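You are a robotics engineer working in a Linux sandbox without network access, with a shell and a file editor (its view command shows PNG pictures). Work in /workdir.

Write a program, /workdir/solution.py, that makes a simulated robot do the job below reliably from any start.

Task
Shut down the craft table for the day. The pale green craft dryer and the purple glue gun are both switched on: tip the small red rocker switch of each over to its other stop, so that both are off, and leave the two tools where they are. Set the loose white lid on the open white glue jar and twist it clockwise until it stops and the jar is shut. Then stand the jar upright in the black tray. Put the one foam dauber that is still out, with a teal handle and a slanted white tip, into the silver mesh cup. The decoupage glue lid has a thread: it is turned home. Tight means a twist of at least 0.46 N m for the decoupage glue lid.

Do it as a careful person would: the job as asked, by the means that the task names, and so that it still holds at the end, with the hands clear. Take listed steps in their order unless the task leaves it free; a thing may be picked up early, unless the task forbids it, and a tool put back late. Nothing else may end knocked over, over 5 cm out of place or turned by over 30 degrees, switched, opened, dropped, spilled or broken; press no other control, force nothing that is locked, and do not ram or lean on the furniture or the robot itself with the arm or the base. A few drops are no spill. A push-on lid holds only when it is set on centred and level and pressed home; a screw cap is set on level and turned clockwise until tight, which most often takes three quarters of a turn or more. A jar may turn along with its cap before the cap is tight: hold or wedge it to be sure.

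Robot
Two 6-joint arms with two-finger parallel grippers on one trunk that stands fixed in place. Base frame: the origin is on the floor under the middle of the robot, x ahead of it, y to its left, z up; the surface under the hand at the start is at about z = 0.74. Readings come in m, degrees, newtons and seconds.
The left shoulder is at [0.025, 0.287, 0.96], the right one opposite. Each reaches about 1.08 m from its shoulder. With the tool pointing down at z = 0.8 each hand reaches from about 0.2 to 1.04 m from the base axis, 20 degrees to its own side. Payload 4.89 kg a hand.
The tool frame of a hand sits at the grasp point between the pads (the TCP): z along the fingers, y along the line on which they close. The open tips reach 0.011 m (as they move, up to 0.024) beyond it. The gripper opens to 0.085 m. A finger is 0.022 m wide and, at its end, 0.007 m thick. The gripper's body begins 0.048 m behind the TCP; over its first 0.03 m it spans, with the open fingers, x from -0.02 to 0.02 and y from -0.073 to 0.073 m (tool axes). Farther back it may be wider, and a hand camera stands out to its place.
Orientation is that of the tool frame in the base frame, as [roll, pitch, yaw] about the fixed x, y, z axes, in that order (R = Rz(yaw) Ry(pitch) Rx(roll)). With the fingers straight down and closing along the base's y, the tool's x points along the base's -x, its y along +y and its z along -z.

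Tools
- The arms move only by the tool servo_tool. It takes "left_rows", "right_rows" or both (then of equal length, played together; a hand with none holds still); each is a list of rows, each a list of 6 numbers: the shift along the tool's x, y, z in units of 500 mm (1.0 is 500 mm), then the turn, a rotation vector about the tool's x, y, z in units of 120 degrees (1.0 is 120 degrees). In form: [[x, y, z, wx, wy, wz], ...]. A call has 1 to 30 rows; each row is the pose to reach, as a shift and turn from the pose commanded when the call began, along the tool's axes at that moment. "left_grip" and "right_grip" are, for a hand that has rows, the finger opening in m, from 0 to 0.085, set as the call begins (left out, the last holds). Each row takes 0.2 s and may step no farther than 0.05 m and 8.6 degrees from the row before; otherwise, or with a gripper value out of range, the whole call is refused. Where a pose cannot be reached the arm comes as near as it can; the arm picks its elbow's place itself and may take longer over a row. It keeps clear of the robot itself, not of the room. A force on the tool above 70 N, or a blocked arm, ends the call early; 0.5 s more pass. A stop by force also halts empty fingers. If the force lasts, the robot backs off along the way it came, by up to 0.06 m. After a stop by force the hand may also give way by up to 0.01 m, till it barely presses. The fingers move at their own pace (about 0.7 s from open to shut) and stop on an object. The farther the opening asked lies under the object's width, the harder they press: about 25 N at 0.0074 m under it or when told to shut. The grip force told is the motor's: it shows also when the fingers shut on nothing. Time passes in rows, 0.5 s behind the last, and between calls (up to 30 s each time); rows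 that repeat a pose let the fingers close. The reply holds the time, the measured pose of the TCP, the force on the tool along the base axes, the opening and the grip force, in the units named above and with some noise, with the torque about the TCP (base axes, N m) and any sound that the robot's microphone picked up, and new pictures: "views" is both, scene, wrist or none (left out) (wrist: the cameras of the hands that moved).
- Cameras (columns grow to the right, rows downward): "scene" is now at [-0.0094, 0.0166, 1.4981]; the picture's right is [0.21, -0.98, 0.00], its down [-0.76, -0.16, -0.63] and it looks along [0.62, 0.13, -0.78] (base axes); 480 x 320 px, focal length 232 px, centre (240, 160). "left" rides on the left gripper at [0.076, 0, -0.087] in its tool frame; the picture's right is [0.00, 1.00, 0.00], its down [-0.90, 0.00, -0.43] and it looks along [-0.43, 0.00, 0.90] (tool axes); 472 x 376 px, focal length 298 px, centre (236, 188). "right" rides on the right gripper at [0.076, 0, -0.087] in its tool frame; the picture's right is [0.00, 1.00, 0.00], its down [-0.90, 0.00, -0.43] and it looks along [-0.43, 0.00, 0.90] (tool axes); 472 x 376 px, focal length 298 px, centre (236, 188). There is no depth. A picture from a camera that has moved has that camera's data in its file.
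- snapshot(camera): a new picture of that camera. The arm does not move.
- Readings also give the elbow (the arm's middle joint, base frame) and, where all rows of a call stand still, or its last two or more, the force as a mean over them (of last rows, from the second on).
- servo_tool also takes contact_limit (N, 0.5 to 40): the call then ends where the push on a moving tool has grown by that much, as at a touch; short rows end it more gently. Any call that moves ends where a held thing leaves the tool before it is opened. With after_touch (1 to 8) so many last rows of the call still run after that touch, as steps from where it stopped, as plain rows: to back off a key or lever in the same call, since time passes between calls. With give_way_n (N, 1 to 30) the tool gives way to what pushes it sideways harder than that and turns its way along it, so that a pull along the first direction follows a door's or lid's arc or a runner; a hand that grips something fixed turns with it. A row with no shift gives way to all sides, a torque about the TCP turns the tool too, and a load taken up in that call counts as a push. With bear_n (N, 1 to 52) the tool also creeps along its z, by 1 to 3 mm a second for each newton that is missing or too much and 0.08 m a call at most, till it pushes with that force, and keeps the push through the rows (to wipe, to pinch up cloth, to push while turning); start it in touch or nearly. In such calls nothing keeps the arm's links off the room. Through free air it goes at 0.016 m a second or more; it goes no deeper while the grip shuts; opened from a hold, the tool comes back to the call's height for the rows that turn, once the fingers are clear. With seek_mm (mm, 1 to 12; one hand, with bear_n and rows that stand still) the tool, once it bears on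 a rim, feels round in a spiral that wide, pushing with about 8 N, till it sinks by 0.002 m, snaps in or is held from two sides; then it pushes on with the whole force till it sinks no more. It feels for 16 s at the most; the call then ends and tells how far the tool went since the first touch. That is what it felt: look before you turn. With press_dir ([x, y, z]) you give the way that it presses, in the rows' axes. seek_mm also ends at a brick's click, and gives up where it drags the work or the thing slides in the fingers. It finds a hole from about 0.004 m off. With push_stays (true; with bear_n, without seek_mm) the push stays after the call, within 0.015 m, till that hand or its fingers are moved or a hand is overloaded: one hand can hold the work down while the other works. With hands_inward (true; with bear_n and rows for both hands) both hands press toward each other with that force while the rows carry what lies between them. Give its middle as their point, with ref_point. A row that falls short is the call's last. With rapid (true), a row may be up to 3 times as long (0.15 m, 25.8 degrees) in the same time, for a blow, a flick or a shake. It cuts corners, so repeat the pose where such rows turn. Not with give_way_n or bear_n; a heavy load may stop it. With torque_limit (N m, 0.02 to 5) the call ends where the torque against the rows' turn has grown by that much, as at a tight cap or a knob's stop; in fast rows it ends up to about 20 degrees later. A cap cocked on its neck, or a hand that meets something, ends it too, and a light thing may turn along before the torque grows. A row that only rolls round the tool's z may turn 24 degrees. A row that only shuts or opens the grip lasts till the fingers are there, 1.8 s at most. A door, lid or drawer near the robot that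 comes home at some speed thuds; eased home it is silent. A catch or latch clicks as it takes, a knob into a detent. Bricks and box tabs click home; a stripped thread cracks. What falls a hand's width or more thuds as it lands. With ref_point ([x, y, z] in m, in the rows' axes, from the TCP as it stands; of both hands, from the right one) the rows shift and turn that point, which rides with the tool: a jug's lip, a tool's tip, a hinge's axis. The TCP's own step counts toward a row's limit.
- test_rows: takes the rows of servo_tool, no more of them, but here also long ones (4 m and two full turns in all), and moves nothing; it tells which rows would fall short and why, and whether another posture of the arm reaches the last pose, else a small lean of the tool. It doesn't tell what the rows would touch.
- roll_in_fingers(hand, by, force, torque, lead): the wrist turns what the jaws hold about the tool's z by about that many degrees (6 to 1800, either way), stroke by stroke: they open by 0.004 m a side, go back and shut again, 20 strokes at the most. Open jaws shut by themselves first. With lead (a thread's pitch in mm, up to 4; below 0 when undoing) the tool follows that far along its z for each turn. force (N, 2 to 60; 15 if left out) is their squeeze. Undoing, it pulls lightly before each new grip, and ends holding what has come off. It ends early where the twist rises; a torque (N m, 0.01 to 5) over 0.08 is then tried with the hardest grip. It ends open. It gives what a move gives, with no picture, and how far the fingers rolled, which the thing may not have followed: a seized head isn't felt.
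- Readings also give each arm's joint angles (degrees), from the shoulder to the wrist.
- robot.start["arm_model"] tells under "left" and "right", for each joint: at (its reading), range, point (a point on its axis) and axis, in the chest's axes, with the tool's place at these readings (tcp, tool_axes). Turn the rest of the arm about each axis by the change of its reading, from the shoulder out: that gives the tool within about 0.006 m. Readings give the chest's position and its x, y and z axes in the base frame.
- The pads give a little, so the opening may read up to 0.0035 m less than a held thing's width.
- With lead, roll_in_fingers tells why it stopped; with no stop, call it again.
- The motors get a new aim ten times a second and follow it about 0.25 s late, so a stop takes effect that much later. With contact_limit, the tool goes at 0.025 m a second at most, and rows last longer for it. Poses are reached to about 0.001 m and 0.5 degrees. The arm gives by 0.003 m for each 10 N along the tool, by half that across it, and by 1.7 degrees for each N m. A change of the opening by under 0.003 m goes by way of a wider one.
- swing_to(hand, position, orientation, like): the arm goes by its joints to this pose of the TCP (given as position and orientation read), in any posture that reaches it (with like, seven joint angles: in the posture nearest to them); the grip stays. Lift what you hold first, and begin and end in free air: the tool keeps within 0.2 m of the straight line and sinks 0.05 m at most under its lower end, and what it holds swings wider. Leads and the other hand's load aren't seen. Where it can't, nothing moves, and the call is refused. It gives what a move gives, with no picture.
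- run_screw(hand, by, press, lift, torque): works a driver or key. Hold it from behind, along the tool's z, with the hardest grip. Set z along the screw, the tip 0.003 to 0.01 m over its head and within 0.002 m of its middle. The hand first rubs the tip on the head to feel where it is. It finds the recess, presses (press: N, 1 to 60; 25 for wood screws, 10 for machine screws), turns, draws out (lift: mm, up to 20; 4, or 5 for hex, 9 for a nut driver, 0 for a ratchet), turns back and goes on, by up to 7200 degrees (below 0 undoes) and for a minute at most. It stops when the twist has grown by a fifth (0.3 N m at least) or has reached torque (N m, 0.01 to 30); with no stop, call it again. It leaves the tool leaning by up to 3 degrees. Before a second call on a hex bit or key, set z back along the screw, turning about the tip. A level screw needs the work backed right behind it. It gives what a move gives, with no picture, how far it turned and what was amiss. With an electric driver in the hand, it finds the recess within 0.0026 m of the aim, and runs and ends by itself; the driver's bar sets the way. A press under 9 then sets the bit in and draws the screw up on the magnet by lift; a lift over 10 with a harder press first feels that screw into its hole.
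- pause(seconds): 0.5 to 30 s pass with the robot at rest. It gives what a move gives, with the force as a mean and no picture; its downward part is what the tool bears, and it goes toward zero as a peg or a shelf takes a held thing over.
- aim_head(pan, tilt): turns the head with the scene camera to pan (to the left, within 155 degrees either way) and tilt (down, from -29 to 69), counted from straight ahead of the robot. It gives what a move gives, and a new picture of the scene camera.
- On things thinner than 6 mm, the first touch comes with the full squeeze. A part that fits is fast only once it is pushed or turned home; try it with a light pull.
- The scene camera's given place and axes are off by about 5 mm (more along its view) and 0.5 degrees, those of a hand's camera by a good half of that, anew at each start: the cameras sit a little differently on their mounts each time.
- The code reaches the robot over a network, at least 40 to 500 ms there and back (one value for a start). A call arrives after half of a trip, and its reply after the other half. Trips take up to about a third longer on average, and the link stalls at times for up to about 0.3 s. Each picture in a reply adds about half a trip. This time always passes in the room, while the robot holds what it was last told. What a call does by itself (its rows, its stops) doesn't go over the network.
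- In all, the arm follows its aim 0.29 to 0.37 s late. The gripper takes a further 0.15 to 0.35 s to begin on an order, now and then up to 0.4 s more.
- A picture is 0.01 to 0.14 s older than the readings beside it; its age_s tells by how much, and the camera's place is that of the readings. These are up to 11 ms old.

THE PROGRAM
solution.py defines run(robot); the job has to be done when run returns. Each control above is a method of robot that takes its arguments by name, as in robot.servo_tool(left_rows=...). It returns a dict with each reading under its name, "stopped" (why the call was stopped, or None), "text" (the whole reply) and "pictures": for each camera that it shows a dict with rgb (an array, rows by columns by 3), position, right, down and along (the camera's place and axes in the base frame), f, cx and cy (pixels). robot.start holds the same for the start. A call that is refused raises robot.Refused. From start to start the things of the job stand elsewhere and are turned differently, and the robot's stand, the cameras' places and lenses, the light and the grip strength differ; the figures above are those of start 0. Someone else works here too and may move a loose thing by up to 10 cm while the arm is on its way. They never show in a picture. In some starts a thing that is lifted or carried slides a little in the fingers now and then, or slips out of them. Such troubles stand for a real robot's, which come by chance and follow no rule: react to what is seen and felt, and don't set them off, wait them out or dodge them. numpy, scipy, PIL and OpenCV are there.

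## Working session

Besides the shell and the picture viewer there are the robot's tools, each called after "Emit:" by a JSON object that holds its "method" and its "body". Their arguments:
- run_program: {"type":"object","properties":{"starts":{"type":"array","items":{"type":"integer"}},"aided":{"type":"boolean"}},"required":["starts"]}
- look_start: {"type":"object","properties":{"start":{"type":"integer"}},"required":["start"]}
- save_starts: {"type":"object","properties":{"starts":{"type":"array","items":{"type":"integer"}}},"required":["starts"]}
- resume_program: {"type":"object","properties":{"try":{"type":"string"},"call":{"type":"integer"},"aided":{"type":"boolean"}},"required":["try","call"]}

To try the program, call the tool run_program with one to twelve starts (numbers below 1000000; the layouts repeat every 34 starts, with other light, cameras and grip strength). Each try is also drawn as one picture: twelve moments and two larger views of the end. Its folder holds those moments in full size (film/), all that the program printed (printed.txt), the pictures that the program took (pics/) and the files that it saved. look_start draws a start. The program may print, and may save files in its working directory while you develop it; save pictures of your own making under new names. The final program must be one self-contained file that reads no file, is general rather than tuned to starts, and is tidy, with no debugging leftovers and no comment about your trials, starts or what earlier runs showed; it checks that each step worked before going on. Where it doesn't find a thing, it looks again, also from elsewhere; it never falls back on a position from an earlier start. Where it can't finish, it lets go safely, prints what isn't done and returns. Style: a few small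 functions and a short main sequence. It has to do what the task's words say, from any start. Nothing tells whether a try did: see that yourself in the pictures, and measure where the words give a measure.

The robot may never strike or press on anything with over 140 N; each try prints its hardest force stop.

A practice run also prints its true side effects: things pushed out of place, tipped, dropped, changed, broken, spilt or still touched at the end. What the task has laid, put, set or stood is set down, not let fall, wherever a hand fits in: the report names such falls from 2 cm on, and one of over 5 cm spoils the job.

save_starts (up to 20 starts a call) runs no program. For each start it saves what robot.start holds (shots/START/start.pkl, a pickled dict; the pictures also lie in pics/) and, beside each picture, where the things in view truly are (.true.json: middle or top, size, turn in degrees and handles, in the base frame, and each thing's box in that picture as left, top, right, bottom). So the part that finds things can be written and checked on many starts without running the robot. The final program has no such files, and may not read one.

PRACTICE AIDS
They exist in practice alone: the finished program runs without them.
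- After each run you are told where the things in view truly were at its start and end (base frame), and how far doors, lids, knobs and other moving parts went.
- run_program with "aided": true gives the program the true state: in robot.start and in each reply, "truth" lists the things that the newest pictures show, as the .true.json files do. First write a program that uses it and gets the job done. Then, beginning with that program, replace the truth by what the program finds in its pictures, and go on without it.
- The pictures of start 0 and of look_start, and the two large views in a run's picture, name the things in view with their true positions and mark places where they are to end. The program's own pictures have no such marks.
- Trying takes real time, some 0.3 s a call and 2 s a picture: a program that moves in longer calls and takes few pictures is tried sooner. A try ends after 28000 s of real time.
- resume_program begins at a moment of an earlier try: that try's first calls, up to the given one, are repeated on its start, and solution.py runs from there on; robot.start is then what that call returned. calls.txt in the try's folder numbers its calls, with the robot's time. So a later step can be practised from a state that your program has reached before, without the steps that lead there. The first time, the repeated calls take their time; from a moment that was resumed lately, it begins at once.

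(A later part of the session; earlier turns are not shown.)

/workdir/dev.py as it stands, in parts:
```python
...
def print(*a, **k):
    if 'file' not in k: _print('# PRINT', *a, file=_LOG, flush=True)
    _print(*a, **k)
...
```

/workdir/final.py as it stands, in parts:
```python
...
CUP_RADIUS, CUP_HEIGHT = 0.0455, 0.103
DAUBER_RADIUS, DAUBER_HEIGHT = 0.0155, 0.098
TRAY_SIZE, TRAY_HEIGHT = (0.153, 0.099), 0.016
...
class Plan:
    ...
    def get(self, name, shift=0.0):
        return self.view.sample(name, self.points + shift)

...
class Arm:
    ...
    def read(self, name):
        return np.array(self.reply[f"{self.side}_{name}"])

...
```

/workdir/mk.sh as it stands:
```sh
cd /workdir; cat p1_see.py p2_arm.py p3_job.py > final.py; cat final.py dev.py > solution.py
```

View /tmp/m3.png

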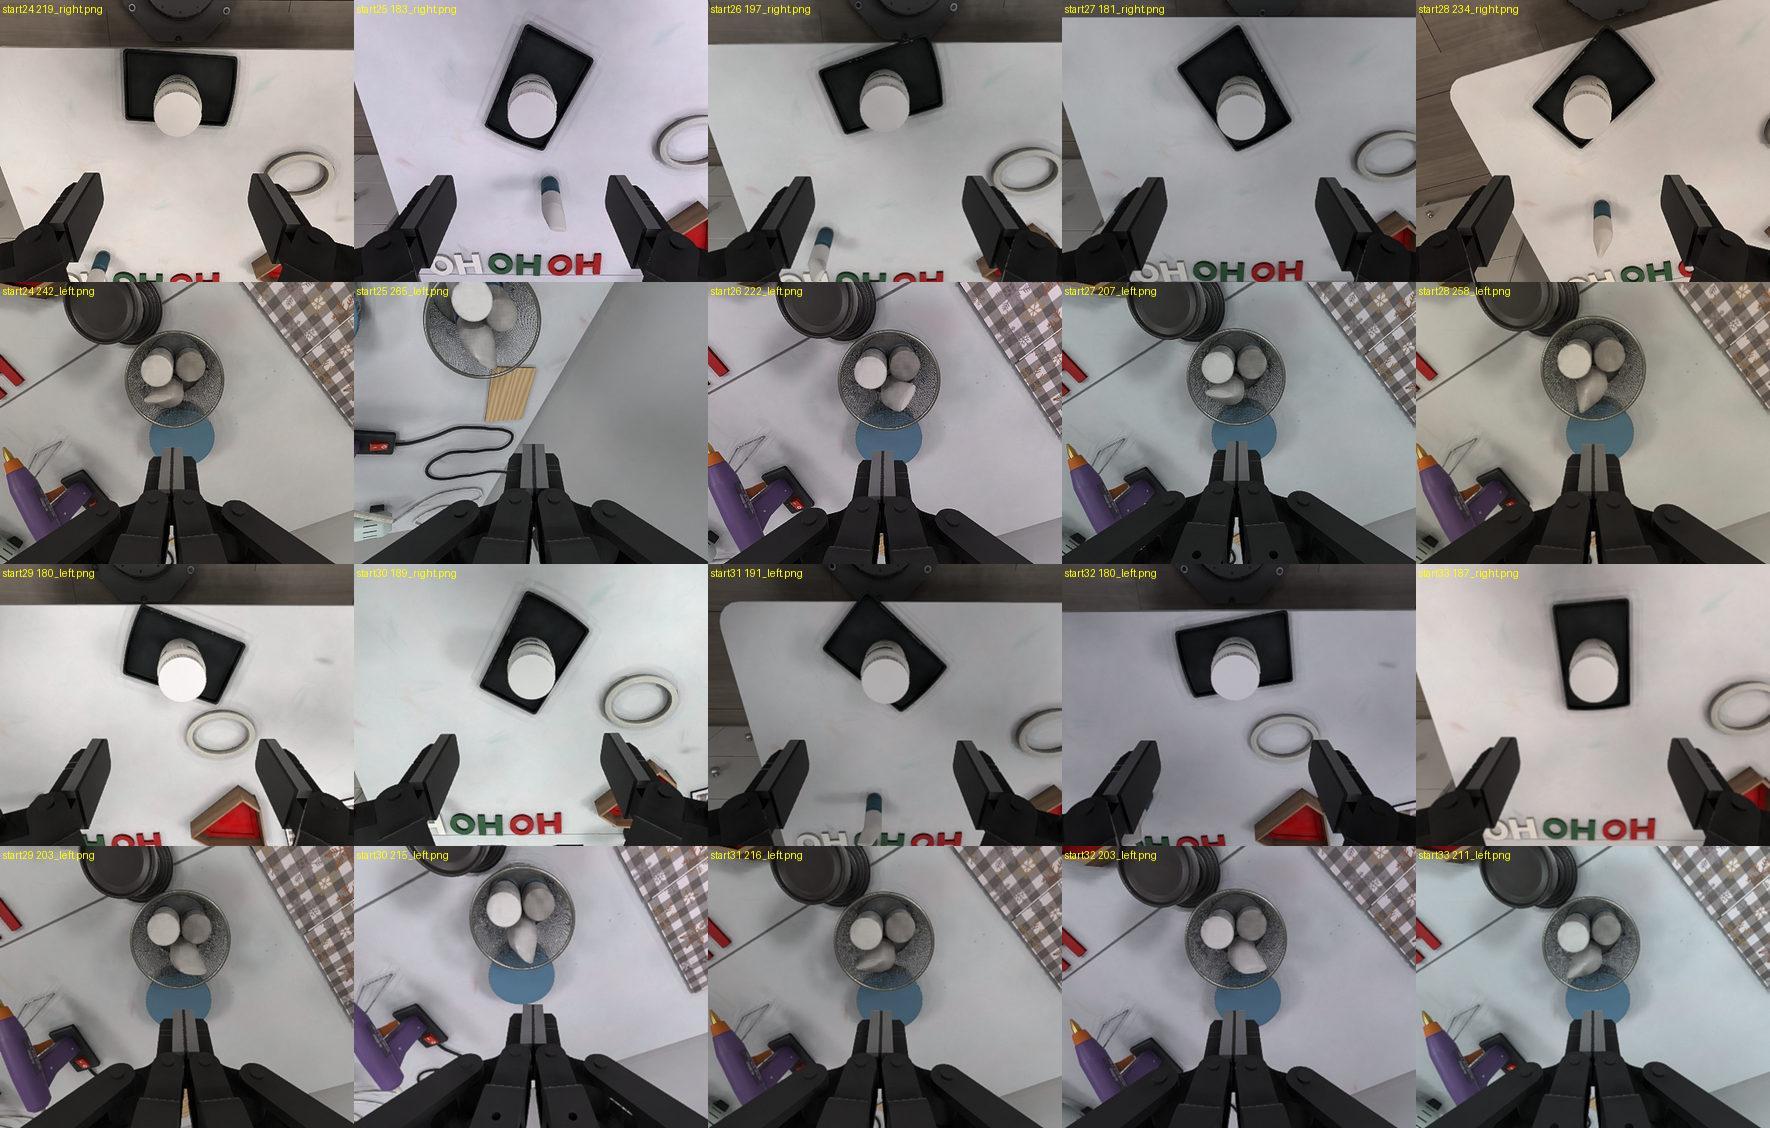

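View /tmp/m4.png

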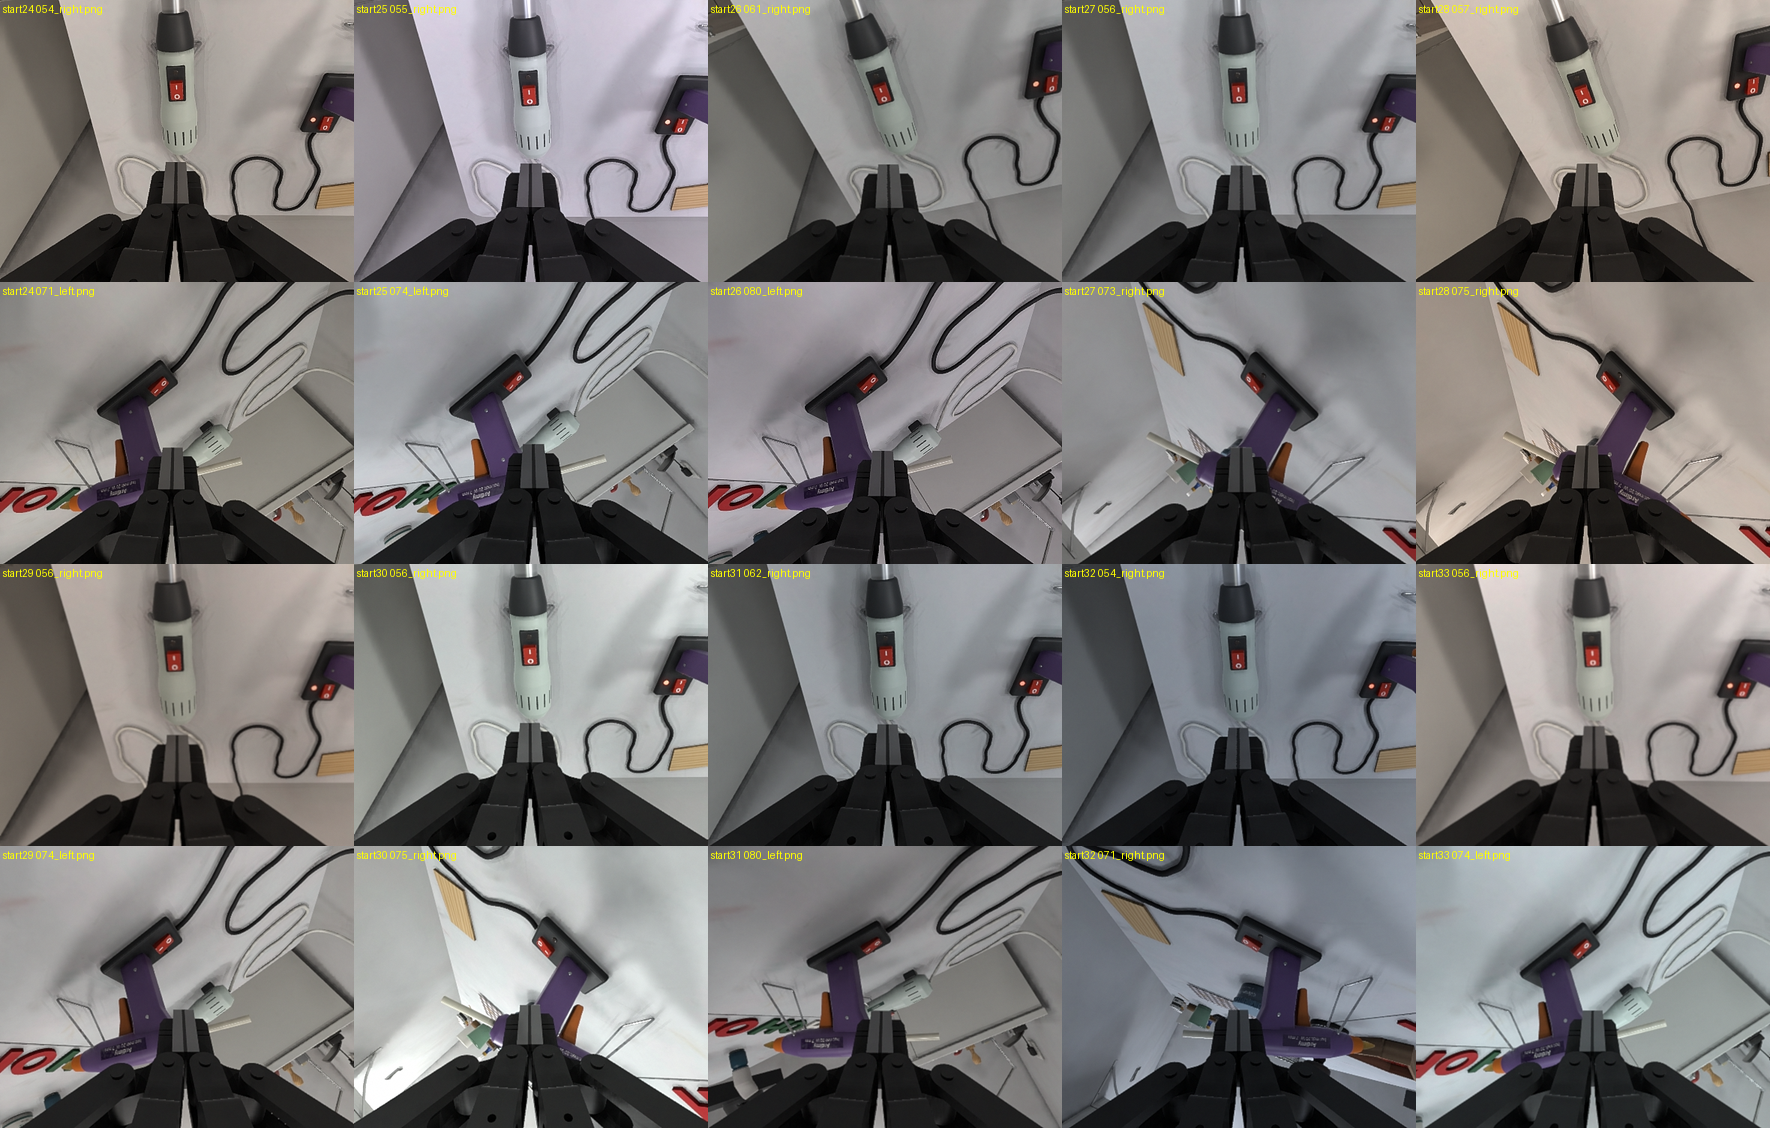

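```bash
cd /workdir; cp solution.py final_run023.py
sed -i 's/^DAUBER_RADIUS, DAUBER_HEIGHT = 0.0155, 0.098$/DAUBER_RADIUS = 0.0155/' p1_see.py
sh mk.sh; cp final.py solution.py; diff final_run023.py solution.py
python3 - <<'E'
import ast,collections
src=open('solution.py').read(); t=ast.parse(src)
loads=collections.Counter()
for n in ast.walk(t):
    if isinstance(n,ast.Name) and isinstance(n.ctx,ast.Load): loads[n.id]+=1
    if isinstance(n,ast.Attribute) and isinstance(n.ctx,ast.Load): loads[n.attr]+=1
for n in ast.walk(t):
    if isinstance(n,(ast.FunctionDef,ast.ClassDef)) and not loads[n.name] and n.name!='__init__': print('unused def',n.name)
    if isinstance(n,ast.Name) and isinstance(n.ctx,ast.Store) and not loads[n.id] and n.id!='_': print('unused name',n.id,n.lineno)
    if isinstance(n,ast.Attribute) and isinstance(n.ctx,ast.Store) and not loads[n.attr]: print('unused attr',n.attr,n.lineno)
    if isinstance(n,ast.FunctionDef):
        l={m.id for m in ast.walk(n) if isinstance(m,ast.Name) and isinstance(m.ctx,ast.Load)}
        for m in ast.walk(n):
            if isinstance(m,ast.Name) and isinstance(m.ctx,ast.Store) and m.id not in l and m.id!='_': print('unused local',n.name,m.id,m.lineno)
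        for a in n.args.args:
            if a.arg not in l and a.arg not in('self','_'): print('unused arg',n.name,a.arg)
print(max(map(len,src.splitlines())))
E
grep -n -E "open\(|truth|pickle|sleep|savez|imwrite" solution.py
ls runs | sed 's/.*start//' | sort -n | uniq | tr '\n' ' '; echo; ls shots 2>/dev/null | sort -n | tr '\n' ' '
```

```text
15c15
< DAUBER_RADIUS, DAUBER_HEIGHT = 0.0155, 0.098
---
> DAUBER_RADIUS = 0.0155
unused def run
120
0 1 2 3 4 5 6 7 8 9 10 11 12 13 14 15 16 17 18 19 20 21 22 23 24 25 26 27 28 29 30 31 32 33 34 35 36 37 38 39 40 41 42 43 44 45 46 47 48 49 50 51 52 53 54 55 56 57 68 69 73 80 
0 1 2 3 4 5 6 7 8 9 10 11 12 13 14 15 16 17 18 19 20 21 22 23 
```

Emit:
{"method": "run_program", "body": {"starts": [202,205,208,211,214,217,220,223,226,229,232,235]}}

```text
start 202: the program ran to its end; ended at 392 s after 171 calls; force stops 0; side effects: none; picture: runs/024_start202/film.png
truly, at the start (base frame, m): craft dryer switch middle [0.896, -0.276, 0.801], turned to 10.0 degrees (shut -10.0, open 10.0); glue gun switch middle [0.969, -0.055, 0.753], turned to 10.0 degrees (shut -10.0, open 10.0); decoupage glue jar middle [0.468, -0.121, 0.788], turned 9.0 degrees; black drip tray top [0.279, 0.021, 0.743], turned 10.0 degrees; chisel foam dauber middle [0.552, -0.16, 0.76], turned -117.0 degrees; mesh pen cup middle [0.818, 0.189, 0.792], turned -90.0 degrees; black candle holder middle [0.738, 0.17, 0.799], turned -90.0 degrees; house-shaped wooden box middle [0.643, 0.161, 0.758], turned -130.0 degrees; red house plaque middle [0.639, 0.157, 0.749], turned -130.0 degrees; round foam dauber head middle [0.802, 0.178, 0.804]; short foam dauber head middle [0.817, 0.208, 0.793]; masking tape roll middle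 [0.42, 0.1, 0.746], turned -90.0 degrees; white o letter middle [0.714, -0.351, 0.743], turned -94.0 degrees; short foam dauber middle [0.817, 0.208, 0.758], turned -90.0 degrees; white h letter middle [0.71, -0.291, 0.743], turned -87.0 degrees; long gingham paper middle [0.739, 0.368, 0.745]
truly, at the end (base frame, m): glue gun switch middle [0.969, -0.055, 0.753], turned to -10.0 degrees (shut -10.0, open 10.0); decoupage glue jar middle [0.28, 0.018, 0.792], turned 9.0 degrees; chisel foam dauber middle [0.84, 0.181, 0.764], turned -137.0 degrees; mesh pen cup middle [0.821, 0.186, 0.792], turned -93.0 degrees
truly, parts that move: craft dryer switch turns from -10 (shut) to 10 (open) degrees: 10 at the start, -10 to 10 on the way, -10 at the end; glue gun switch turns from -10 (shut) to 10 (open) degrees: 10 at the start, -10 to 10 on the way, -10 at the end; glue stick in the gun slides from 0 (shut) to 48 (open) mm: 0 at the start, 0 to 0 on the way, 0 at the end; glue gun trigger turns from 0 (shut) to 16 (open) degrees: -0 at the start, -0 to -0 on the way, -0 at the end
All done.

start 205: the program ran to its end; ended at 573 s after 220 calls; force stops 0; side effects: none; picture: runs/024_start205/film.png
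truly, at the start (base frame, m): craft dryer switch middle [0.946, -0.226, 0.801], turned to 10.0 degrees (shut -10.0, open 10.0); glue gun switch middle [1.019, -0.005, 0.753], turned to 10.0 degrees (shut -10.0, open 10.0); decoupage glue jar middle [0.548, -0.188, 0.788], turned -48.0 degrees; black drip tray top [0.355, -0.088, 0.743], turned -95.0 degrees; chisel foam dauber middle [0.617, -0.324, 0.76], turned 103.0 degrees; mesh pen cup middle [0.868, 0.239, 0.792], turned -90.0 degrees; chisel foam dauber head middle [0.618, -0.328, 0.803]; masking tape roll middle [0.47, 0.15, 0.746], turned -90.0 degrees; house-shaped wooden box middle [0.693, 0.211, 0.758], turned -130.0 degrees; red house plaque middle [0.689, 0.207, 0.749], turned -130.0 degrees; black candle holder middle [0.788, 0.22, 0.799], turned -90.0 degrees; decoupage glue lid middle [0.66, -0.02, 0.747], turned -90.0 degrees; white o letter middle [0.764, -0.301, 0.743], turned -94.0 degrees; white h letter middle [0.76, -0.241, 0.743], turned -87.0 degrees; round foam dauber head middle [0.852, 0.228, 0.804]; red h letter middle [0.76, 0.015, 0.743], turned -86.0 degrees
truly, at the end (base frame, m): glue gun switch middle [1.019, -0.005, 0.753], turned to -10.0 degrees (shut -10.0, open 10.0); decoupage glue jar middle [0.355, -0.089, 0.792], turned -50.0 degrees; black drip tray top [0.355, -0.088, 0.743], turned -95.0 degrees; chisel foam dauber middle [0.887, 0.222, 0.764], turned 73.0 degrees; mesh pen cup middle [0.872, 0.236, 0.792], turned -93.0 degrees; decoupage glue lid middle [0.355, -0.089, 0.836], turned -83.0 degrees
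truly, parts that move: craft dryer switch turns from -10 (shut) to 10 (open) degrees: 10 at the start, -10 to 10 on the way, -10 at the end; glue gun switch turns from -10 (shut) to 10 (open) degrees: 10 at the start, -10 to 10 on the way, -10 at the end; glue gun trigger turns from 0 (shut) to 16 (open) degrees: -0 at the start, -0 to -0 on the way, -0 at the end; glue stick in the gun slides from 0 (shut) to 48 (open) mm: 0 at the start, 0 to 0 on the way, 0 at the end
All done.

start 208: the program ran to its end; ended at 406 s after 173 calls; force stops 0; side effects: none; picture: runs/024_start208/film.png
truly, at the start (base frame, m): craft dryer switch middle [0.946, -0.226, 0.801], turned to 10.0 degrees (shut -10.0, open 10.0); glue gun switch middle [1.019, -0.005, 0.753], turned to 10.0 degrees (shut -10.0, open 10.0); decoupage glue jar middle [0.519, -0.197, 0.788], turned 22.0 degrees; black drip tray top [0.388, 0.014, 0.743], turned 96.0 degrees; chisel foam dauber middle [0.519, -0.328, 0.76], turned 87.0 degrees; mesh pen cup middle [0.868, 0.239, 0.792], turned -90.0 degrees; chisel foam dauber head middle [0.518, -0.332, 0.803]; masking tape roll middle [0.47, 0.15, 0.746], turned -90.0 degrees; house-shaped wooden box middle [0.693, 0.211, 0.758], turned -130.0 degrees; red house plaque middle [0.689, 0.207, 0.749], turned -130.0 degrees; decoupage glue lid middle [0.66, -0.02, 0.747], turned -90.0 degrees
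truly, at the end (base frame, m): glue gun switch middle [1.019, -0.005, 0.753], turned to -10.0 degrees (shut -10.0, open 10.0); decoupage glue jar middle [0.39, 0.012, 0.792], turned 23.0 degrees; chisel foam dauber middle [0.884, 0.22, 0.764], turned 143.0 degrees; mesh pen cup middle [0.869, 0.234, 0.792], turned -94.0 degrees
truly, parts that move: craft dryer switch turns from -10 (shut) to 10 (open) degrees: 10 at the start, -10 to 10 on the way, -10 at the end; glue gun switch turns from -10 (shut) to 10 (open) degrees: 10 at the start, -10 to 10 on the way, -10 at the end; glue gun trigger turns from 0 (shut) to 16 (open) degrees: -0 at the start, -0 to -0 on the way, -0 at the end; glue stick in the gun slides from 0 (shut) to 48 (open) mm: 0 at the start, 0 to 0 on the way, 0 at the end
All done.

start 211: the program ran to its end; ended at 400 s after 184 calls; force stops 0; side effects: none; picture: runs/024_start211/film.png
truly, at the start (base frame, m): craft dryer switch middle [0.896, -0.176, 0.801], turned to 10.0 degrees (shut -10.0, open 10.0); glue gun switch middle [0.969, 0.045, 0.753], turned to 10.0 degrees (shut -10.0, open 10.0); decoupage glue jar middle [0.495, 0.087, 0.788], turned -29.0 degrees; black drip tray top [0.297, 0.132, 0.743], turned -8.0 degrees; chisel foam dauber middle [0.621, -0.053, 0.76], turned -172.0 degrees; mesh pen cup middle [0.818, 0.289, 0.792], turned -90.0 degrees; white o letter middle [0.714, -0.251, 0.743], turned -94.0 degrees; white h letter middle [0.71, -0.191, 0.743], turned -87.0 degrees; chisel foam dauber head middle [0.625, -0.053, 0.803]; green o letter middle [0.71, -0.123, 0.743], turned -84.0 degrees; green h letter middle [0.714, -0.063, 0.743], turned -92.0 degrees; plywood gift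 tag middle [0.881, -0.605, 0.952], turned -88.0 degrees; craft dryer middle [0.899, -0.175, 0.77], turned -177.0 degrees; masking tape roll middle [0.42, 0.2, 0.746], turned -90.0 degrees; house-shaped wooden box middle [0.643, 0.261, 0.758], turned -130.0 degrees; red house plaque middle [0.639, 0.257, 0.749], turned -130.0 degrees
truly, at the end (base frame, m): craft dryer switch middle [0.896, -0.176, 0.801], turned to -10.0 degrees (shut -10.0, open 10.0); decoupage glue jar middle [0.293, 0.131, 0.792], turned -27.0 degrees; chisel foam dauber middle [0.837, 0.274, 0.764], turned 157.0 degrees; mesh pen cup middle [0.821, 0.285, 0.792], turned -92.0 degrees; decoupage glue lid middle [0.293, 0.131, 0.836], turned -87.0 degrees; masking tape roll middle [0.42, 0.2, 0.746], turned -90.0 degrees
truly, parts that move: craft dryer switch turns from -10 (shut) to 10 (open) degrees: 10 at the start, -10 to 10 on the way, -10 at the end; glue gun switch turns from -10 (shut) to 10 (open) degrees: 10 at the start, -10 to 10 on the way, -10 at the end; glue gun trigger turns from 0 (shut) to 16 (open) degrees: -0 at the start, -0 to -0 on the way, -0 at the end; glue stick in the gun slides from 0 (shut) to 48 (open) mm: 0 at the start, 0 to 0 on the way, 0 at the end
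All done.

start 214: the program ran to its end; ended at 365 s after 167 calls; force stops 0; side effects: none; picture: runs/024_start214/film.png
truly, at the start (base frame, m): craft dryer switch middle [0.896, -0.176, 0.801], turned to 10.0 degrees (shut -10.0, open 10.0); glue gun switch middle [0.969, 0.045, 0.753], turned to 10.0 degrees (shut -10.0, open 10.0); decoupage glue jar middle [0.522, -0.144, 0.788], turned -10.0 degrees; black drip tray top [0.306, -0.029, 0.743], turned 161.0 degrees; chisel foam dauber middle [0.65, -0.053, 0.76], turned 48.0 degrees; mesh pen cup middle [0.818, 0.289, 0.792], turned -90.0 degrees; white o letter middle [0.714, -0.251, 0.743], turned -94.0 degrees; house-shaped wooden box middle [0.643, 0.261, 0.758], turned -130.0 degrees; chisel foam dauber head middle [0.647, -0.056, 0.803]; red house plaque middle [0.639, 0.257, 0.749], turned -130.0 degrees; decoupage glue lid middle [0.61, 0.03, 0.747], turned -90.0 degrees; white h letter middle [0.71, -0.191, 0.743], turned -87.0 degrees; masking tape roll middle [0.42, 0.2, 0.746], turned -90.0 degrees; black candle holder middle [0.738, 0.27, 0.799], turned -90.0 degrees; red h letter middle [0.71, 0.065, 0.743], turned -86.0 degrees; green o letter middle [0.71, -0.123, 0.743], turned -84.0 degrees
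truly, at the end (base frame, m): craft dryer switch middle [0.896, -0.176, 0.801], turned to -10.0 degrees (shut -10.0, open 10.0); decoupage glue jar middle [0.304, -0.026, 0.792], turned -10.0 degrees; chisel foam dauber middle [0.837, 0.274, 0.764], turned 8.0 degrees; mesh pen cup middle [0.82, 0.286, 0.792], turned -91.0 degrees; masking tape roll middle [0.42, 0.2, 0.746], turned -90.0 degrees
truly, parts that move: craft dryer switch turns from -10 (shut) to 10 (open) degrees: 10 at the start, -10 to 10 on the way, -10 at the end; glue gun switch turns from -10 (shut) to 10 (open) degrees: 10 at the start, -10 to 10 on the way, -10 at the end; glue stick in the gun slides from 0 (shut) to 48 (open) mm: 0 at the start, 0 to 0 on the way, 0 at the end; glue gun trigger turns from 0 (shut) to 16 (open) degrees: -0 at the start, -0 to -0 on the way, -0 at the end
All done.

start 217: the program ran to its end; ended at 382 s after 169 calls; force stops 0; side effects: none; picture: runs/024_start217/film.png
truly, at the start (base frame, m): craft dryer switch middle [0.946, -0.226, 0.801], turned to 10.0 degrees (shut -10.0, open 10.0); glue gun switch middle [1.019, -0.005, 0.753], turned to 10.0 degrees (shut -10.0, open 10.0); decoupage glue jar middle [0.659, -0.182, 0.788], turned -117.0 degrees; black drip tray top [0.352, -0.153, 0.743], turned -21.0 degrees; chisel foam dauber middle [0.518, -0.226, 0.76], turned -53.0 degrees; mesh pen cup middle [0.868, 0.239, 0.792], turned -90.0 degrees; chisel foam dauber head middle [0.516, -0.223, 0.803]; masking tape roll middle [0.47, 0.15, 0.746], turned -90.0 degrees; house-shaped wooden box middle [0.693, 0.211, 0.758], turned -130.0 degrees; red house plaque middle [0.689, 0.207, 0.749], turned -130.0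 degrees; black candle holder middle [0.788, 0.22, 0.799], turned -90.0 degrees; decoupage glue lid middle [0.66, -0.02, 0.747], turned -90.0 degrees; black drip tray middle [0.351, -0.154, 0.748], turned -21.0 degrees; round foam dauber head middle [0.852, 0.228, 0.804]; red h letter middle [0.76, 0.015, 0.743], turned -86.0 degrees; white h letter middle [0.76, -0.241, 0.743], turned -87.0 degrees
truly, at the end (base frame, m): decoupage glue jar middle [0.349, -0.152, 0.792], turned -117.0 degrees; black drip tray top [0.352, -0.153, 0.743], turned -21.0 degrees; chisel foam dauber middle [0.884, 0.222, 0.764], turned -84.0 degrees; mesh pen cup middle [0.87, 0.234, 0.792], turned -94.0 degrees; decoupage glue lid middle [0.349, -0.152, 0.836], turned -82.0 degrees; black drip tray middle [0.351, -0.154, 0.748], turned -21.0 degrees
truly, parts that move: craft dryer switch turns from -10 (shut) to 10 (open) degrees: 10 at the start, -10 to 10 on the way, -10 at the end; glue gun switch turns from -10 (shut) to 10 (open) degrees: 10 at the start, -10 to 10 on the way, -10 at the end; glue gun trigger turns from 0 (shut) to 16 (open) degrees: -0 at the start, -0 to -0 on the way, -0 at the end; glue stick in the gun slides from 0 (shut) to 48 (open) mm: 0 at the start, 0 to 0 on the way, 0 at the end
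All done.

start 220: the program ran to its end; ended at 445 s after 171 calls; force stops 0; side effects: none; picture: runs/024_start220/film.png
truly, at the start (base frame, m): craft dryer switch middle [0.946, -0.276, 0.801], turned to 10.0 degrees (shut -10.0, open 10.0); glue gun switch middle [1.019, -0.055, 0.753], turned to 10.0 degrees (shut -10.0, open 10.0); decoupage glue jar middle [0.616, -0.229, 0.788], turned -60.0 degrees; black drip tray top [0.426, -0.169, 0.743], turned -99.0 degrees; chisel foam dauber middle [0.529, -0.287, 0.76], turned 40.0 degrees; mesh pen cup middle [0.868, 0.189, 0.792], turned -90.0 degrees; chisel foam dauber head middle [0.526, -0.289, 0.803]; white o letter middle [0.764, -0.351, 0.743], turned -94.0 degrees; white h letter middle [0.76, -0.291, 0.743], turned -87.0 degrees; masking tape roll middle [0.47, 0.1, 0.746], turned -90.0 degrees; house-shaped wooden box middle [0.693, 0.161, 0.758], turned -130.0 degrees; green o letter middle [0.76, -0.223, 0.743], turned -84.0 degrees; red house plaque middle [0.689, 0.157, 0.749], turned -130.0 degrees; black drip tray middle [0.424, -0.169, 0.748], turned -99.0 degrees; black candle holder middle [0.788, 0.17, 0.799], turned -90.0 degrees
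truly, at the end (base frame, m): glue gun switch middle [1.019, -0.055, 0.753], turned to -10.0 degrees (shut -10.0, open 10.0); decoupage glue jar middle [0.422, -0.171, 0.792], turned -60.0 degrees; black drip tray top [0.426, -0.169, 0.743], turned -99.0 degrees; chisel foam dauber middle [0.886, 0.174, 0.764], turned -2.0 degrees; mesh pen cup middle [0.871, 0.186, 0.792], turned -91.0 degrees; decoupage glue lid middle [0.422, -0.171, 0.836], turned -82.0 degrees; black drip tray middle [0.424, -0.169, 0.748], turned -99.0 degrees
truly, parts that move: craft dryer switch turns from -10 (shut) to 10 (open) degrees: 10 at the start, -10 to 10 on the way, -10 at the end; glue gun switch turns from -10 (shut) to 10 (open) degrees: 10 at the start, -10 to 10 on the way, -10 at the end; glue stick in the gun slides from 0 (shut) to 48 (open) mm: 0 at the start, 0 to 0 on the way, 0 at the end; glue gun trigger turns from 0 (shut) to 16 (open) degrees: -0 at the start, -0 to -0 on the way, -0 at the end
All done.

start 223: the program ran to its end; ended at 584 s after 227 calls; force stops 0; side effects: none; picture: runs/024_start223/film.png
truly, at the start (base frame, m): craft dryer switch middle [0.896, -0.076, 0.801], turned to 10.0 degrees (shut -10.0, open 10.0); glue gun switch middle [0.969, 0.145, 0.753], turned to 10.0 degrees (shut -10.0, open 10.0); decoupage glue jar middle [0.628, -0.038, 0.788], turned 0.0 degrees; black drip tray top [0.464, -0.005, 0.743], turned 18.0 degrees; chisel foam dauber middle [0.603, -0.131, 0.76], turned -135.0 degrees; mesh pen cup middle [0.818, 0.389, 0.792], turned -90.0 degrees; black candle holder middle [0.738, 0.37, 0.799], turned -90.0 degrees; house-shaped wooden box middle [0.643, 0.361, 0.758], turned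 -130.0 degrees; round foam dauber head middle [0.802, 0.378, 0.804]; red house plaque middle [0.639, 0.357, 0.749], turned -130.0 degrees; decoupage glue lid middle [0.61, 0.13, 0.747], turned -90.0 degrees; red h letter middle [0.71, 0.165, 0.743], turned -86.0 degrees; short foam dauber head middle [0.817, 0.408, 0.793]; chisel foam dauber head middle [0.606, -0.129, 0.803]; red o letter middle [0.714, 0.105, 0.743], turned -95.0 degrees; masking tape roll middle [0.42, 0.3, 0.746], turned -90.0 degrees
truly, at the end (base frame, m): glue gun switch middle [0.969, 0.145, 0.753], turned to -10.0 degrees (shut -10.0, open 10.0); decoupage glue jar middle [0.461, -0.01, 0.792], turned 0.0 degrees; chisel foam dauber middle [0.84, 0.384, 0.764], turned -165.0 degrees; mesh pen cup middle [0.821, 0.388, 0.792], turned -89.0 degrees; masking tape roll middle [0.42, 0.3, 0.746], turned -90.0 degrees; house-shaped wooden box middle [0.643, 0.361, 0.758], turned -130.0 degrees; red house plaque middle [0.639, 0.357, 0.749], turned -130.0 degrees
truly, parts that move: craft dryer switch turns from -10 (shut) to 10 (open) degrees: 10 at the start, -10 to 10 on the way, -10 at the end; glue gun switch turns from -10 (shut) to 10 (open) degrees: 10 at the start, -10 to 10 on the way, -10 at the end; glue stick in the gun slides from 0 (shut) to 48 (open) mm: 0 at the start, 0 to 0 on the way, 0 at the end; glue gun trigger turns from 0 (shut) to 16 (open) degrees: -0 at the start, -0 to -0 on the way, -0 at the end; top left craft chest drawer slides from 0 (shut) to 343 (open) mm: 0 at the start, 0 to 0 on the way, 0 at the end; hole punch lever turns from 0 (shut) to 16 (open) degrees: -0 at the start, -0 to -0 on the way, -0 at the end
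Setback: its lamp is still lit
All done.

start 226: the program ran to its end; ended at 415 s after 177 calls; force stops 0; side effects: none; picture: runs/024_start226/film.png
truly, at the start (base frame, m): craft dryer switch middle [0.896, -0.226, 0.801], turned to 10.0 degrees (shut -10.0, open 10.0); glue gun switch middle [0.969, -0.005, 0.753], turned to 10.0 degrees (shut -10.0, open 10.0); decoupage glue jar middle [0.497, -0.13, 0.788], turned 66.0 degrees; black drip tray top [0.294, 0.176, 0.743], turned 176.0 degrees; chisel foam dauber middle [0.571, -0.078, 0.76], turned -2.0 degrees; mesh pen cup middle [1.032, 0.225, 0.792], turned 89.0 degrees; house-shaped wooden box middle [0.643, 0.211, 0.758], turned -130.0 degrees; red house plaque middle [0.639, 0.207, 0.749], turned -130.0 degrees; masking tape roll middle [0.42, 0.15, 0.746], turned -90.0 degrees; black candle holder middle [0.738, 0.22, 0.799], turned -90.0 degrees; black drip tray middle [0.294, 0.177, 0.748], turned 176.0 degrees; chisel foam dauber head middle [0.567, -0.078, 0.803]; white o letter middle [0.714, -0.301, 0.743], turned -94.0 degrees; decoupage glue lid middle [0.61, -0.02, 0.747], turned -90.0 degrees; white h letter middle [0.71, -0.241, 0.743], turned -87.0 degrees; red h letter middle [0.71, 0.015, 0.743], turned -86.0 degrees
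truly, at the end (base frame, m): decoupage glue jar middle [0.29, 0.178, 0.792], turned 66.0 degrees; chisel foam dauber middle [1.019, 0.245, 0.764], turned -30.0 degrees; mesh pen cup middle [1.036, 0.233, 0.792], turned 86.0 degrees; decoupage glue lid middle [0.29, 0.178, 0.836], turned -83.0 degrees; black drip tray middle [0.294, 0.177, 0.748], turned 176.0 degrees; masking tape roll middle [0.42, 0.15, 0.746], turned -90.0 degrees
truly, parts that move: craft dryer switch turns from -10 (shut) to 10 (open) degrees: 10 at the start, -10 to 10 on the way, -10 at the end; glue gun switch turns from -10 (shut) to 10 (open) degrees: 10 at the start, -10 to 10 on the way, -10 at the end; glue gun trigger turns from 0 (shut) to 16 (open) degrees: -0 at the start, -0 to -0 on the way, -0 at the end; glue stick in the gun slides from 0 (shut) to 48 (open) mm: 0 at the start, 0 to 0 on the way, 0 at the end
All done.

start 229: the program ran to its end; ended at 521 s after 221 calls; force stops 0; side effects: none; picture: runs/024_start229/film.png
truly, at the start (base frame, m): craft dryer switch middle [0.896, -0.226, 0.801], turned to 10.0 degrees (shut -10.0, open 10.0); glue gun switch middle [0.969, -0.005, 0.753], turned to 10.0 degrees (shut -10.0, open 10.0); decoupage glue jar middle [0.546, -0.2, 0.788], turned -132.0 degrees; black drip tray top [0.341, -0.1, 0.743], turned 65.0 degrees; chisel foam dauber middle [0.499, -0.075, 0.76], turned -148.0 degrees; mesh pen cup middle [1.038, 0.237, 0.792], turned -174.0 degrees; chisel foam dauber head middle [0.502, -0.073, 0.803]; house-shaped wooden box middle [0.643, 0.211, 0.758], turned -130.0 degrees; red house plaque middle [0.639, 0.207, 0.749], turned -130.0 degrees; white h letter middle [0.71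, -0.241, 0.743], turned -87.0 degrees; masking tape roll middle [0.42, 0.15, 0.746], turned -90.0 degrees; black drip tray middle [0.342, -0.101, 0.748], turned 65.0 degrees; black candle holder middle [0.738, 0.22, 0.799], turned -90.0 degrees; white o letter middle [0.714, -0.301, 0.743], turned -94.0 degrees; green o letter middle [0.71, -0.173, 0.743], turned -84.0 degrees; decoupage glue lid middle [0.61, -0.02, 0.747], turned -90.0 degrees
truly, at the end (base frame, m): craft dryer switch middle [0.896, -0.226, 0.801], turned to -10.0 degrees (shut -10.0, open 10.0); glue gun switch middle [0.969, -0.005, 0.753], turned to -10.0 degrees (shut -10.0, open 10.0); decoupage glue jar middle [0.342, -0.104, 0.792], turned -128.0 degrees; black drip tray top [0.341, -0.1, 0.743], turned 65.0 degrees; chisel foam dauber middle [1.033, 0.213, 0.764], turned 122.0 degrees; mesh pen cup middle [1.036, 0.234, 0.792], turned -176.0 degrees; decoupage glue lid middle [0.342, -0.104, 0.836], turned -76.0 degrees; masking tape roll middle [0.42, 0.15, 0.746], turned -90.0 degrees
truly, parts that move: craft dryer switch turns from -10 (shut) to 10 (open) degrees: 10 at the start, -10 to 10 on the way, -10 at the end; glue gun switch turns from -10 (shut) to 10 (open) degrees: 10 at the start, -10 to 10 on the way, -10 at the end; glue stick in the gun slides from 0 (shut) to 48 (open) mm: 0 at the start, 0 to 0 on the way, 0 at the end; glue gun trigger turns from 0 (shut) to 16 (open) degrees: -0 at the start, -0 to -0 on the way, -0 at the end
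Setback: the dauber does not go into the cup
All done.

start 232: the program ran to its end; ended at 394 s after 178 calls; force stops 0; side effects: none; picture: runs/024_start232/film.png
truly, at the start (base frame, m): craft dryer switch middle [0.946, -0.226, 0.801], turned to 10.0 degrees (shut -10.0, open 10.0); glue gun switch middle [1.019, -0.005, 0.753], turned to 10.0 degrees (shut -10.0, open 10.0); decoupage glue jar middle [0.521, -0.113, 0.788], turned 89.0 degrees; black drip tray top [0.339, -0.153, 0.743], turned -150.0 degrees; chisel foam dauber middle [0.548, -0.191, 0.76], turned 138.0 degrees; mesh pen cup middle [0.868, 0.239, 0.792], turned -90.0 degrees; masking tape roll middle [0.47, 0.15, 0.746], turned -90.0 degrees; house-shaped wooden box middle [0.693, 0.211, 0.758], turned -130.0 degrees; red house plaque middle [0.689, 0.207, 0.749], turned -130.0 degrees; decoupage glue lid middle [0.66, -0.02, 0.747], turned -90.0 degrees; black candle holder middle [0.788, 0.22, 0.799], turned -90.0 degrees; chisel foam dauber head middle [0.55, -0.194, 0.803]; red h letter middle [0.76, 0.015, 0.743], turned -86.0 degrees; round foam dauber head middle [0.852, 0.228, 0.804]; white o letter middle [0.764, -0.301, 0.743], turned -94.0 degrees; plywood gift tag middle [0.931, -0.655, 0.952], turned -88.0 degrees
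truly, at the end (base frame, m): glue gun switch middle [1.019, -0.005, 0.753], turned to -10.0 degrees (shut -10.0, open 10.0); decoupage glue jar middle [0.343, -0.152, 0.792], turned 89.0 degrees; black drip tray top [0.339, -0.153, 0.743], turned -150.0 degrees; chisel foam dauber middle [0.882, 0.218, 0.764], turned 103.0 degrees; mesh pen cup middle [0.869, 0.233, 0.792], turned -95.0 degrees; decoupage glue lid middle [0.343, -0.152, 0.836], turned -82.0 degrees; black drip tray middle [0.338, -0.152, 0.748], turned -150.0 degrees
truly, parts that move: craft dryer switch turns from -10 (shut) to 10 (open) degrees: 10 at the start, -10 to 10 on the way, -10 at the end; glue gun switch turns from -10 (shut) to 10 (open) degrees: 10 at the start, -10 to 10 on the way, -10 at the end; glue gun trigger turns from 0 (shut) to 16 (open) degrees: -0 at the start, -0 to -0 on the way, -0 at the end; glue stick in the gun slides from 0 (shut) to 48 (open) mm: 0 at the start, 0 to 0 on the way, 0 at the end
All done.

start 235: the program ran to its end; ended at 386 s after 181 calls; force stops 0; side effects: none; picture: runs/024_start235/film.png
truly, at the start (base frame, m): craft dryer switch middle [0.896, -0.076, 0.801], turned to 10.0 degrees (shut -10.0, open 10.0); glue gun switch middle [0.969, 0.145, 0.753], turned to 10.0 degrees (shut -10.0, open 10.0); decoupage glue jar middle [0.519, 0.07, 0.788], turned 47.0 degrees; black drip tray top [0.291, 0.02, 0.743], turned 139.0 degrees; chisel foam dauber middle [0.576, -0.001, 0.76], turned 88.0 degrees; mesh pen cup middle [0.818, 0.389, 0.792], turned -90.0 degrees; chisel foam dauber head middle [0.576, -0.005, 0.803]; black candle holder middle [0.738, 0.37, 0.799], turned -90.0 degrees; round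 foam dauber head middle [0.802, 0.378, 0.804]; short foam dauber head middle [0.817, 0.408, 0.793]; white h letter middle [0.71, -0.091, 0.743], turned -87.0 degrees; white o letter middle [0.714, -0.151, 0.743], turned -94.0 degrees; house-shaped wooden box middle [0.643, 0.361, 0.758], turned -130.0 degrees; red house plaque middle [0.639, 0.357, 0.749], turned -130.0 degrees; green o letter middle [0.71, -0.023, 0.743], turned -84.0 degrees; short foam dauber middle [0.817, 0.408, 0.758], turned -90.0 degrees
truly, at the end (base frame, m): glue gun switch middle [0.969, 0.145, 0.753], turned to -10.0 degrees (shut -10.0, open 10.0); decoupage glue jar middle [0.294, 0.023, 0.792], turned 46.0 degrees; chisel foam dauber middle [0.832, 0.369, 0.764], turned 55.0 degrees; mesh pen cup middle [0.819, 0.385, 0.792], turned -93.0 degrees; masking tape roll middle [0.42, 0.3, 0.746], turned -90.0 degrees; house-shaped wooden box middle [0.643, 0.361, 0.758], turned -130.0 degrees; red house plaque middle [0.639, 0.357, 0.749], turned -130.0 degrees
truly, parts that move: craft dryer switch turns from -10 (shut) to 10 (open) degrees: 10 at the start, -10 to 10 on the way, -10 at the end; glue gun switch turns from -10 (shut) to 10 (open) degrees: 10 at the start, -10 to 10 on the way, -10 at the end; glue stick in the gun slides from 0 (shut) to 48 (open) mm: 0 at the start, 0 to 0 on the way, 0 at the end; glue gun trigger turns from 0 (shut) to 16 (open) degrees: -0 at the start, -0 to -0 on the way, -0 at the end; top left craft chest drawer slides from 0 (shut) to 343 (open) mm: 0 at the start, 0 to 0 on the way, 0 at the end
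All done.
```

```bash
cd /workdir; cat > /tmp/mont2.py <<'E'
import glob,os
from PIL import Image, ImageDraw
def mont(files,out,cols=5,s=0.62):
    W,H=int(472*s),int(376*s)
    rows=(len(files)+cols-1)//cols
    M=Image.new('RGB',(W*cols,H*rows))
    for i,f in enumerate(files):
        im=Image.open(f).convert('RGB').resize((W,H),Image.LANCZOS)
        ImageDraw.Draw(im).text((3,3),f.split('/')[1][4:]+' '+os.path.basename(f),fill=(255,255,0))
        M.paste(im,(W*(i%cols),H*(i//cols)))
    M.save(out)
P=lambda n,r='024':sorted(glob.glob(f'runs/{r}_start{n}/pics/*.png'))
if __name__=='__main__':
    S=list(range(202,236,3))
    for n in (205,223,229): print(n,[os.path.basename(x)[:-4] for x in P(n)[17:]])
    fs=[]
    for g in (S[:6],S[6:]):
        fs+=[P(n)[{205:-20,229:-22}.get(n,-5)] for n in g]
        fs+=[P(n)[-1] for n in g]
    mont(fs,'/tmp/m5.png',6,0.62)
    p=P(223); mont(p[17:21]+p[33:39],'/tmp/m6.png',4,0.9)
    p=P(229); mont(p[-21:-18]+p[-4:]+P(205)[-19:-18]+P(205)[-4:],'/tmp/m7.png',4,0.8)
E
python3 /tmp/mont2.py
```

```text
205 ['047_right', '056_right', '065_right', '074_right', '082_right', '089_right', '097_right', '108_right', '113_right', '171_right', '174_right', '182_right', '187_right', '193_right', '206_left', '208_left', '211_left', '213_left', '215_left', '217_left', '219_left', '223_right', '225_right', '227_right', '229_right', '231_right', '233_right', '235_right', '241_left', '244_left', '251_left', '259_left']
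223 ['050_right', '061_right', '069_left', '080_left', '085_left', '088_left', '090_left', '092_left', '095_left', '097_left', '099_left', '103_right', '105_right', '107_right', '110_right', '113_right', '115_right', '118_right', '123_left', '133_left', '139_left', '146_left', '155_left', '165_right', '169_right', '224_right', '227_right', '235_right', '240_right', '245_left', '249_left', '256_left', '264_left']
229 ['047_right', '056_right', '063_left', '072_left', '078_right', '084_right', '091_right', '101_left', '106_left', '160_right', '163_right', '169_right', '174_right', '179_left', '182_left', '190_left', '203_left', '205_left', '207_left', '209_left', '211_left', '213_left', '215_left', '219_right', '221_right', '223_right', '225_right', '227_right', '229_right', '231_right', '236_left', '239_left', '249_left', '256_left']
```

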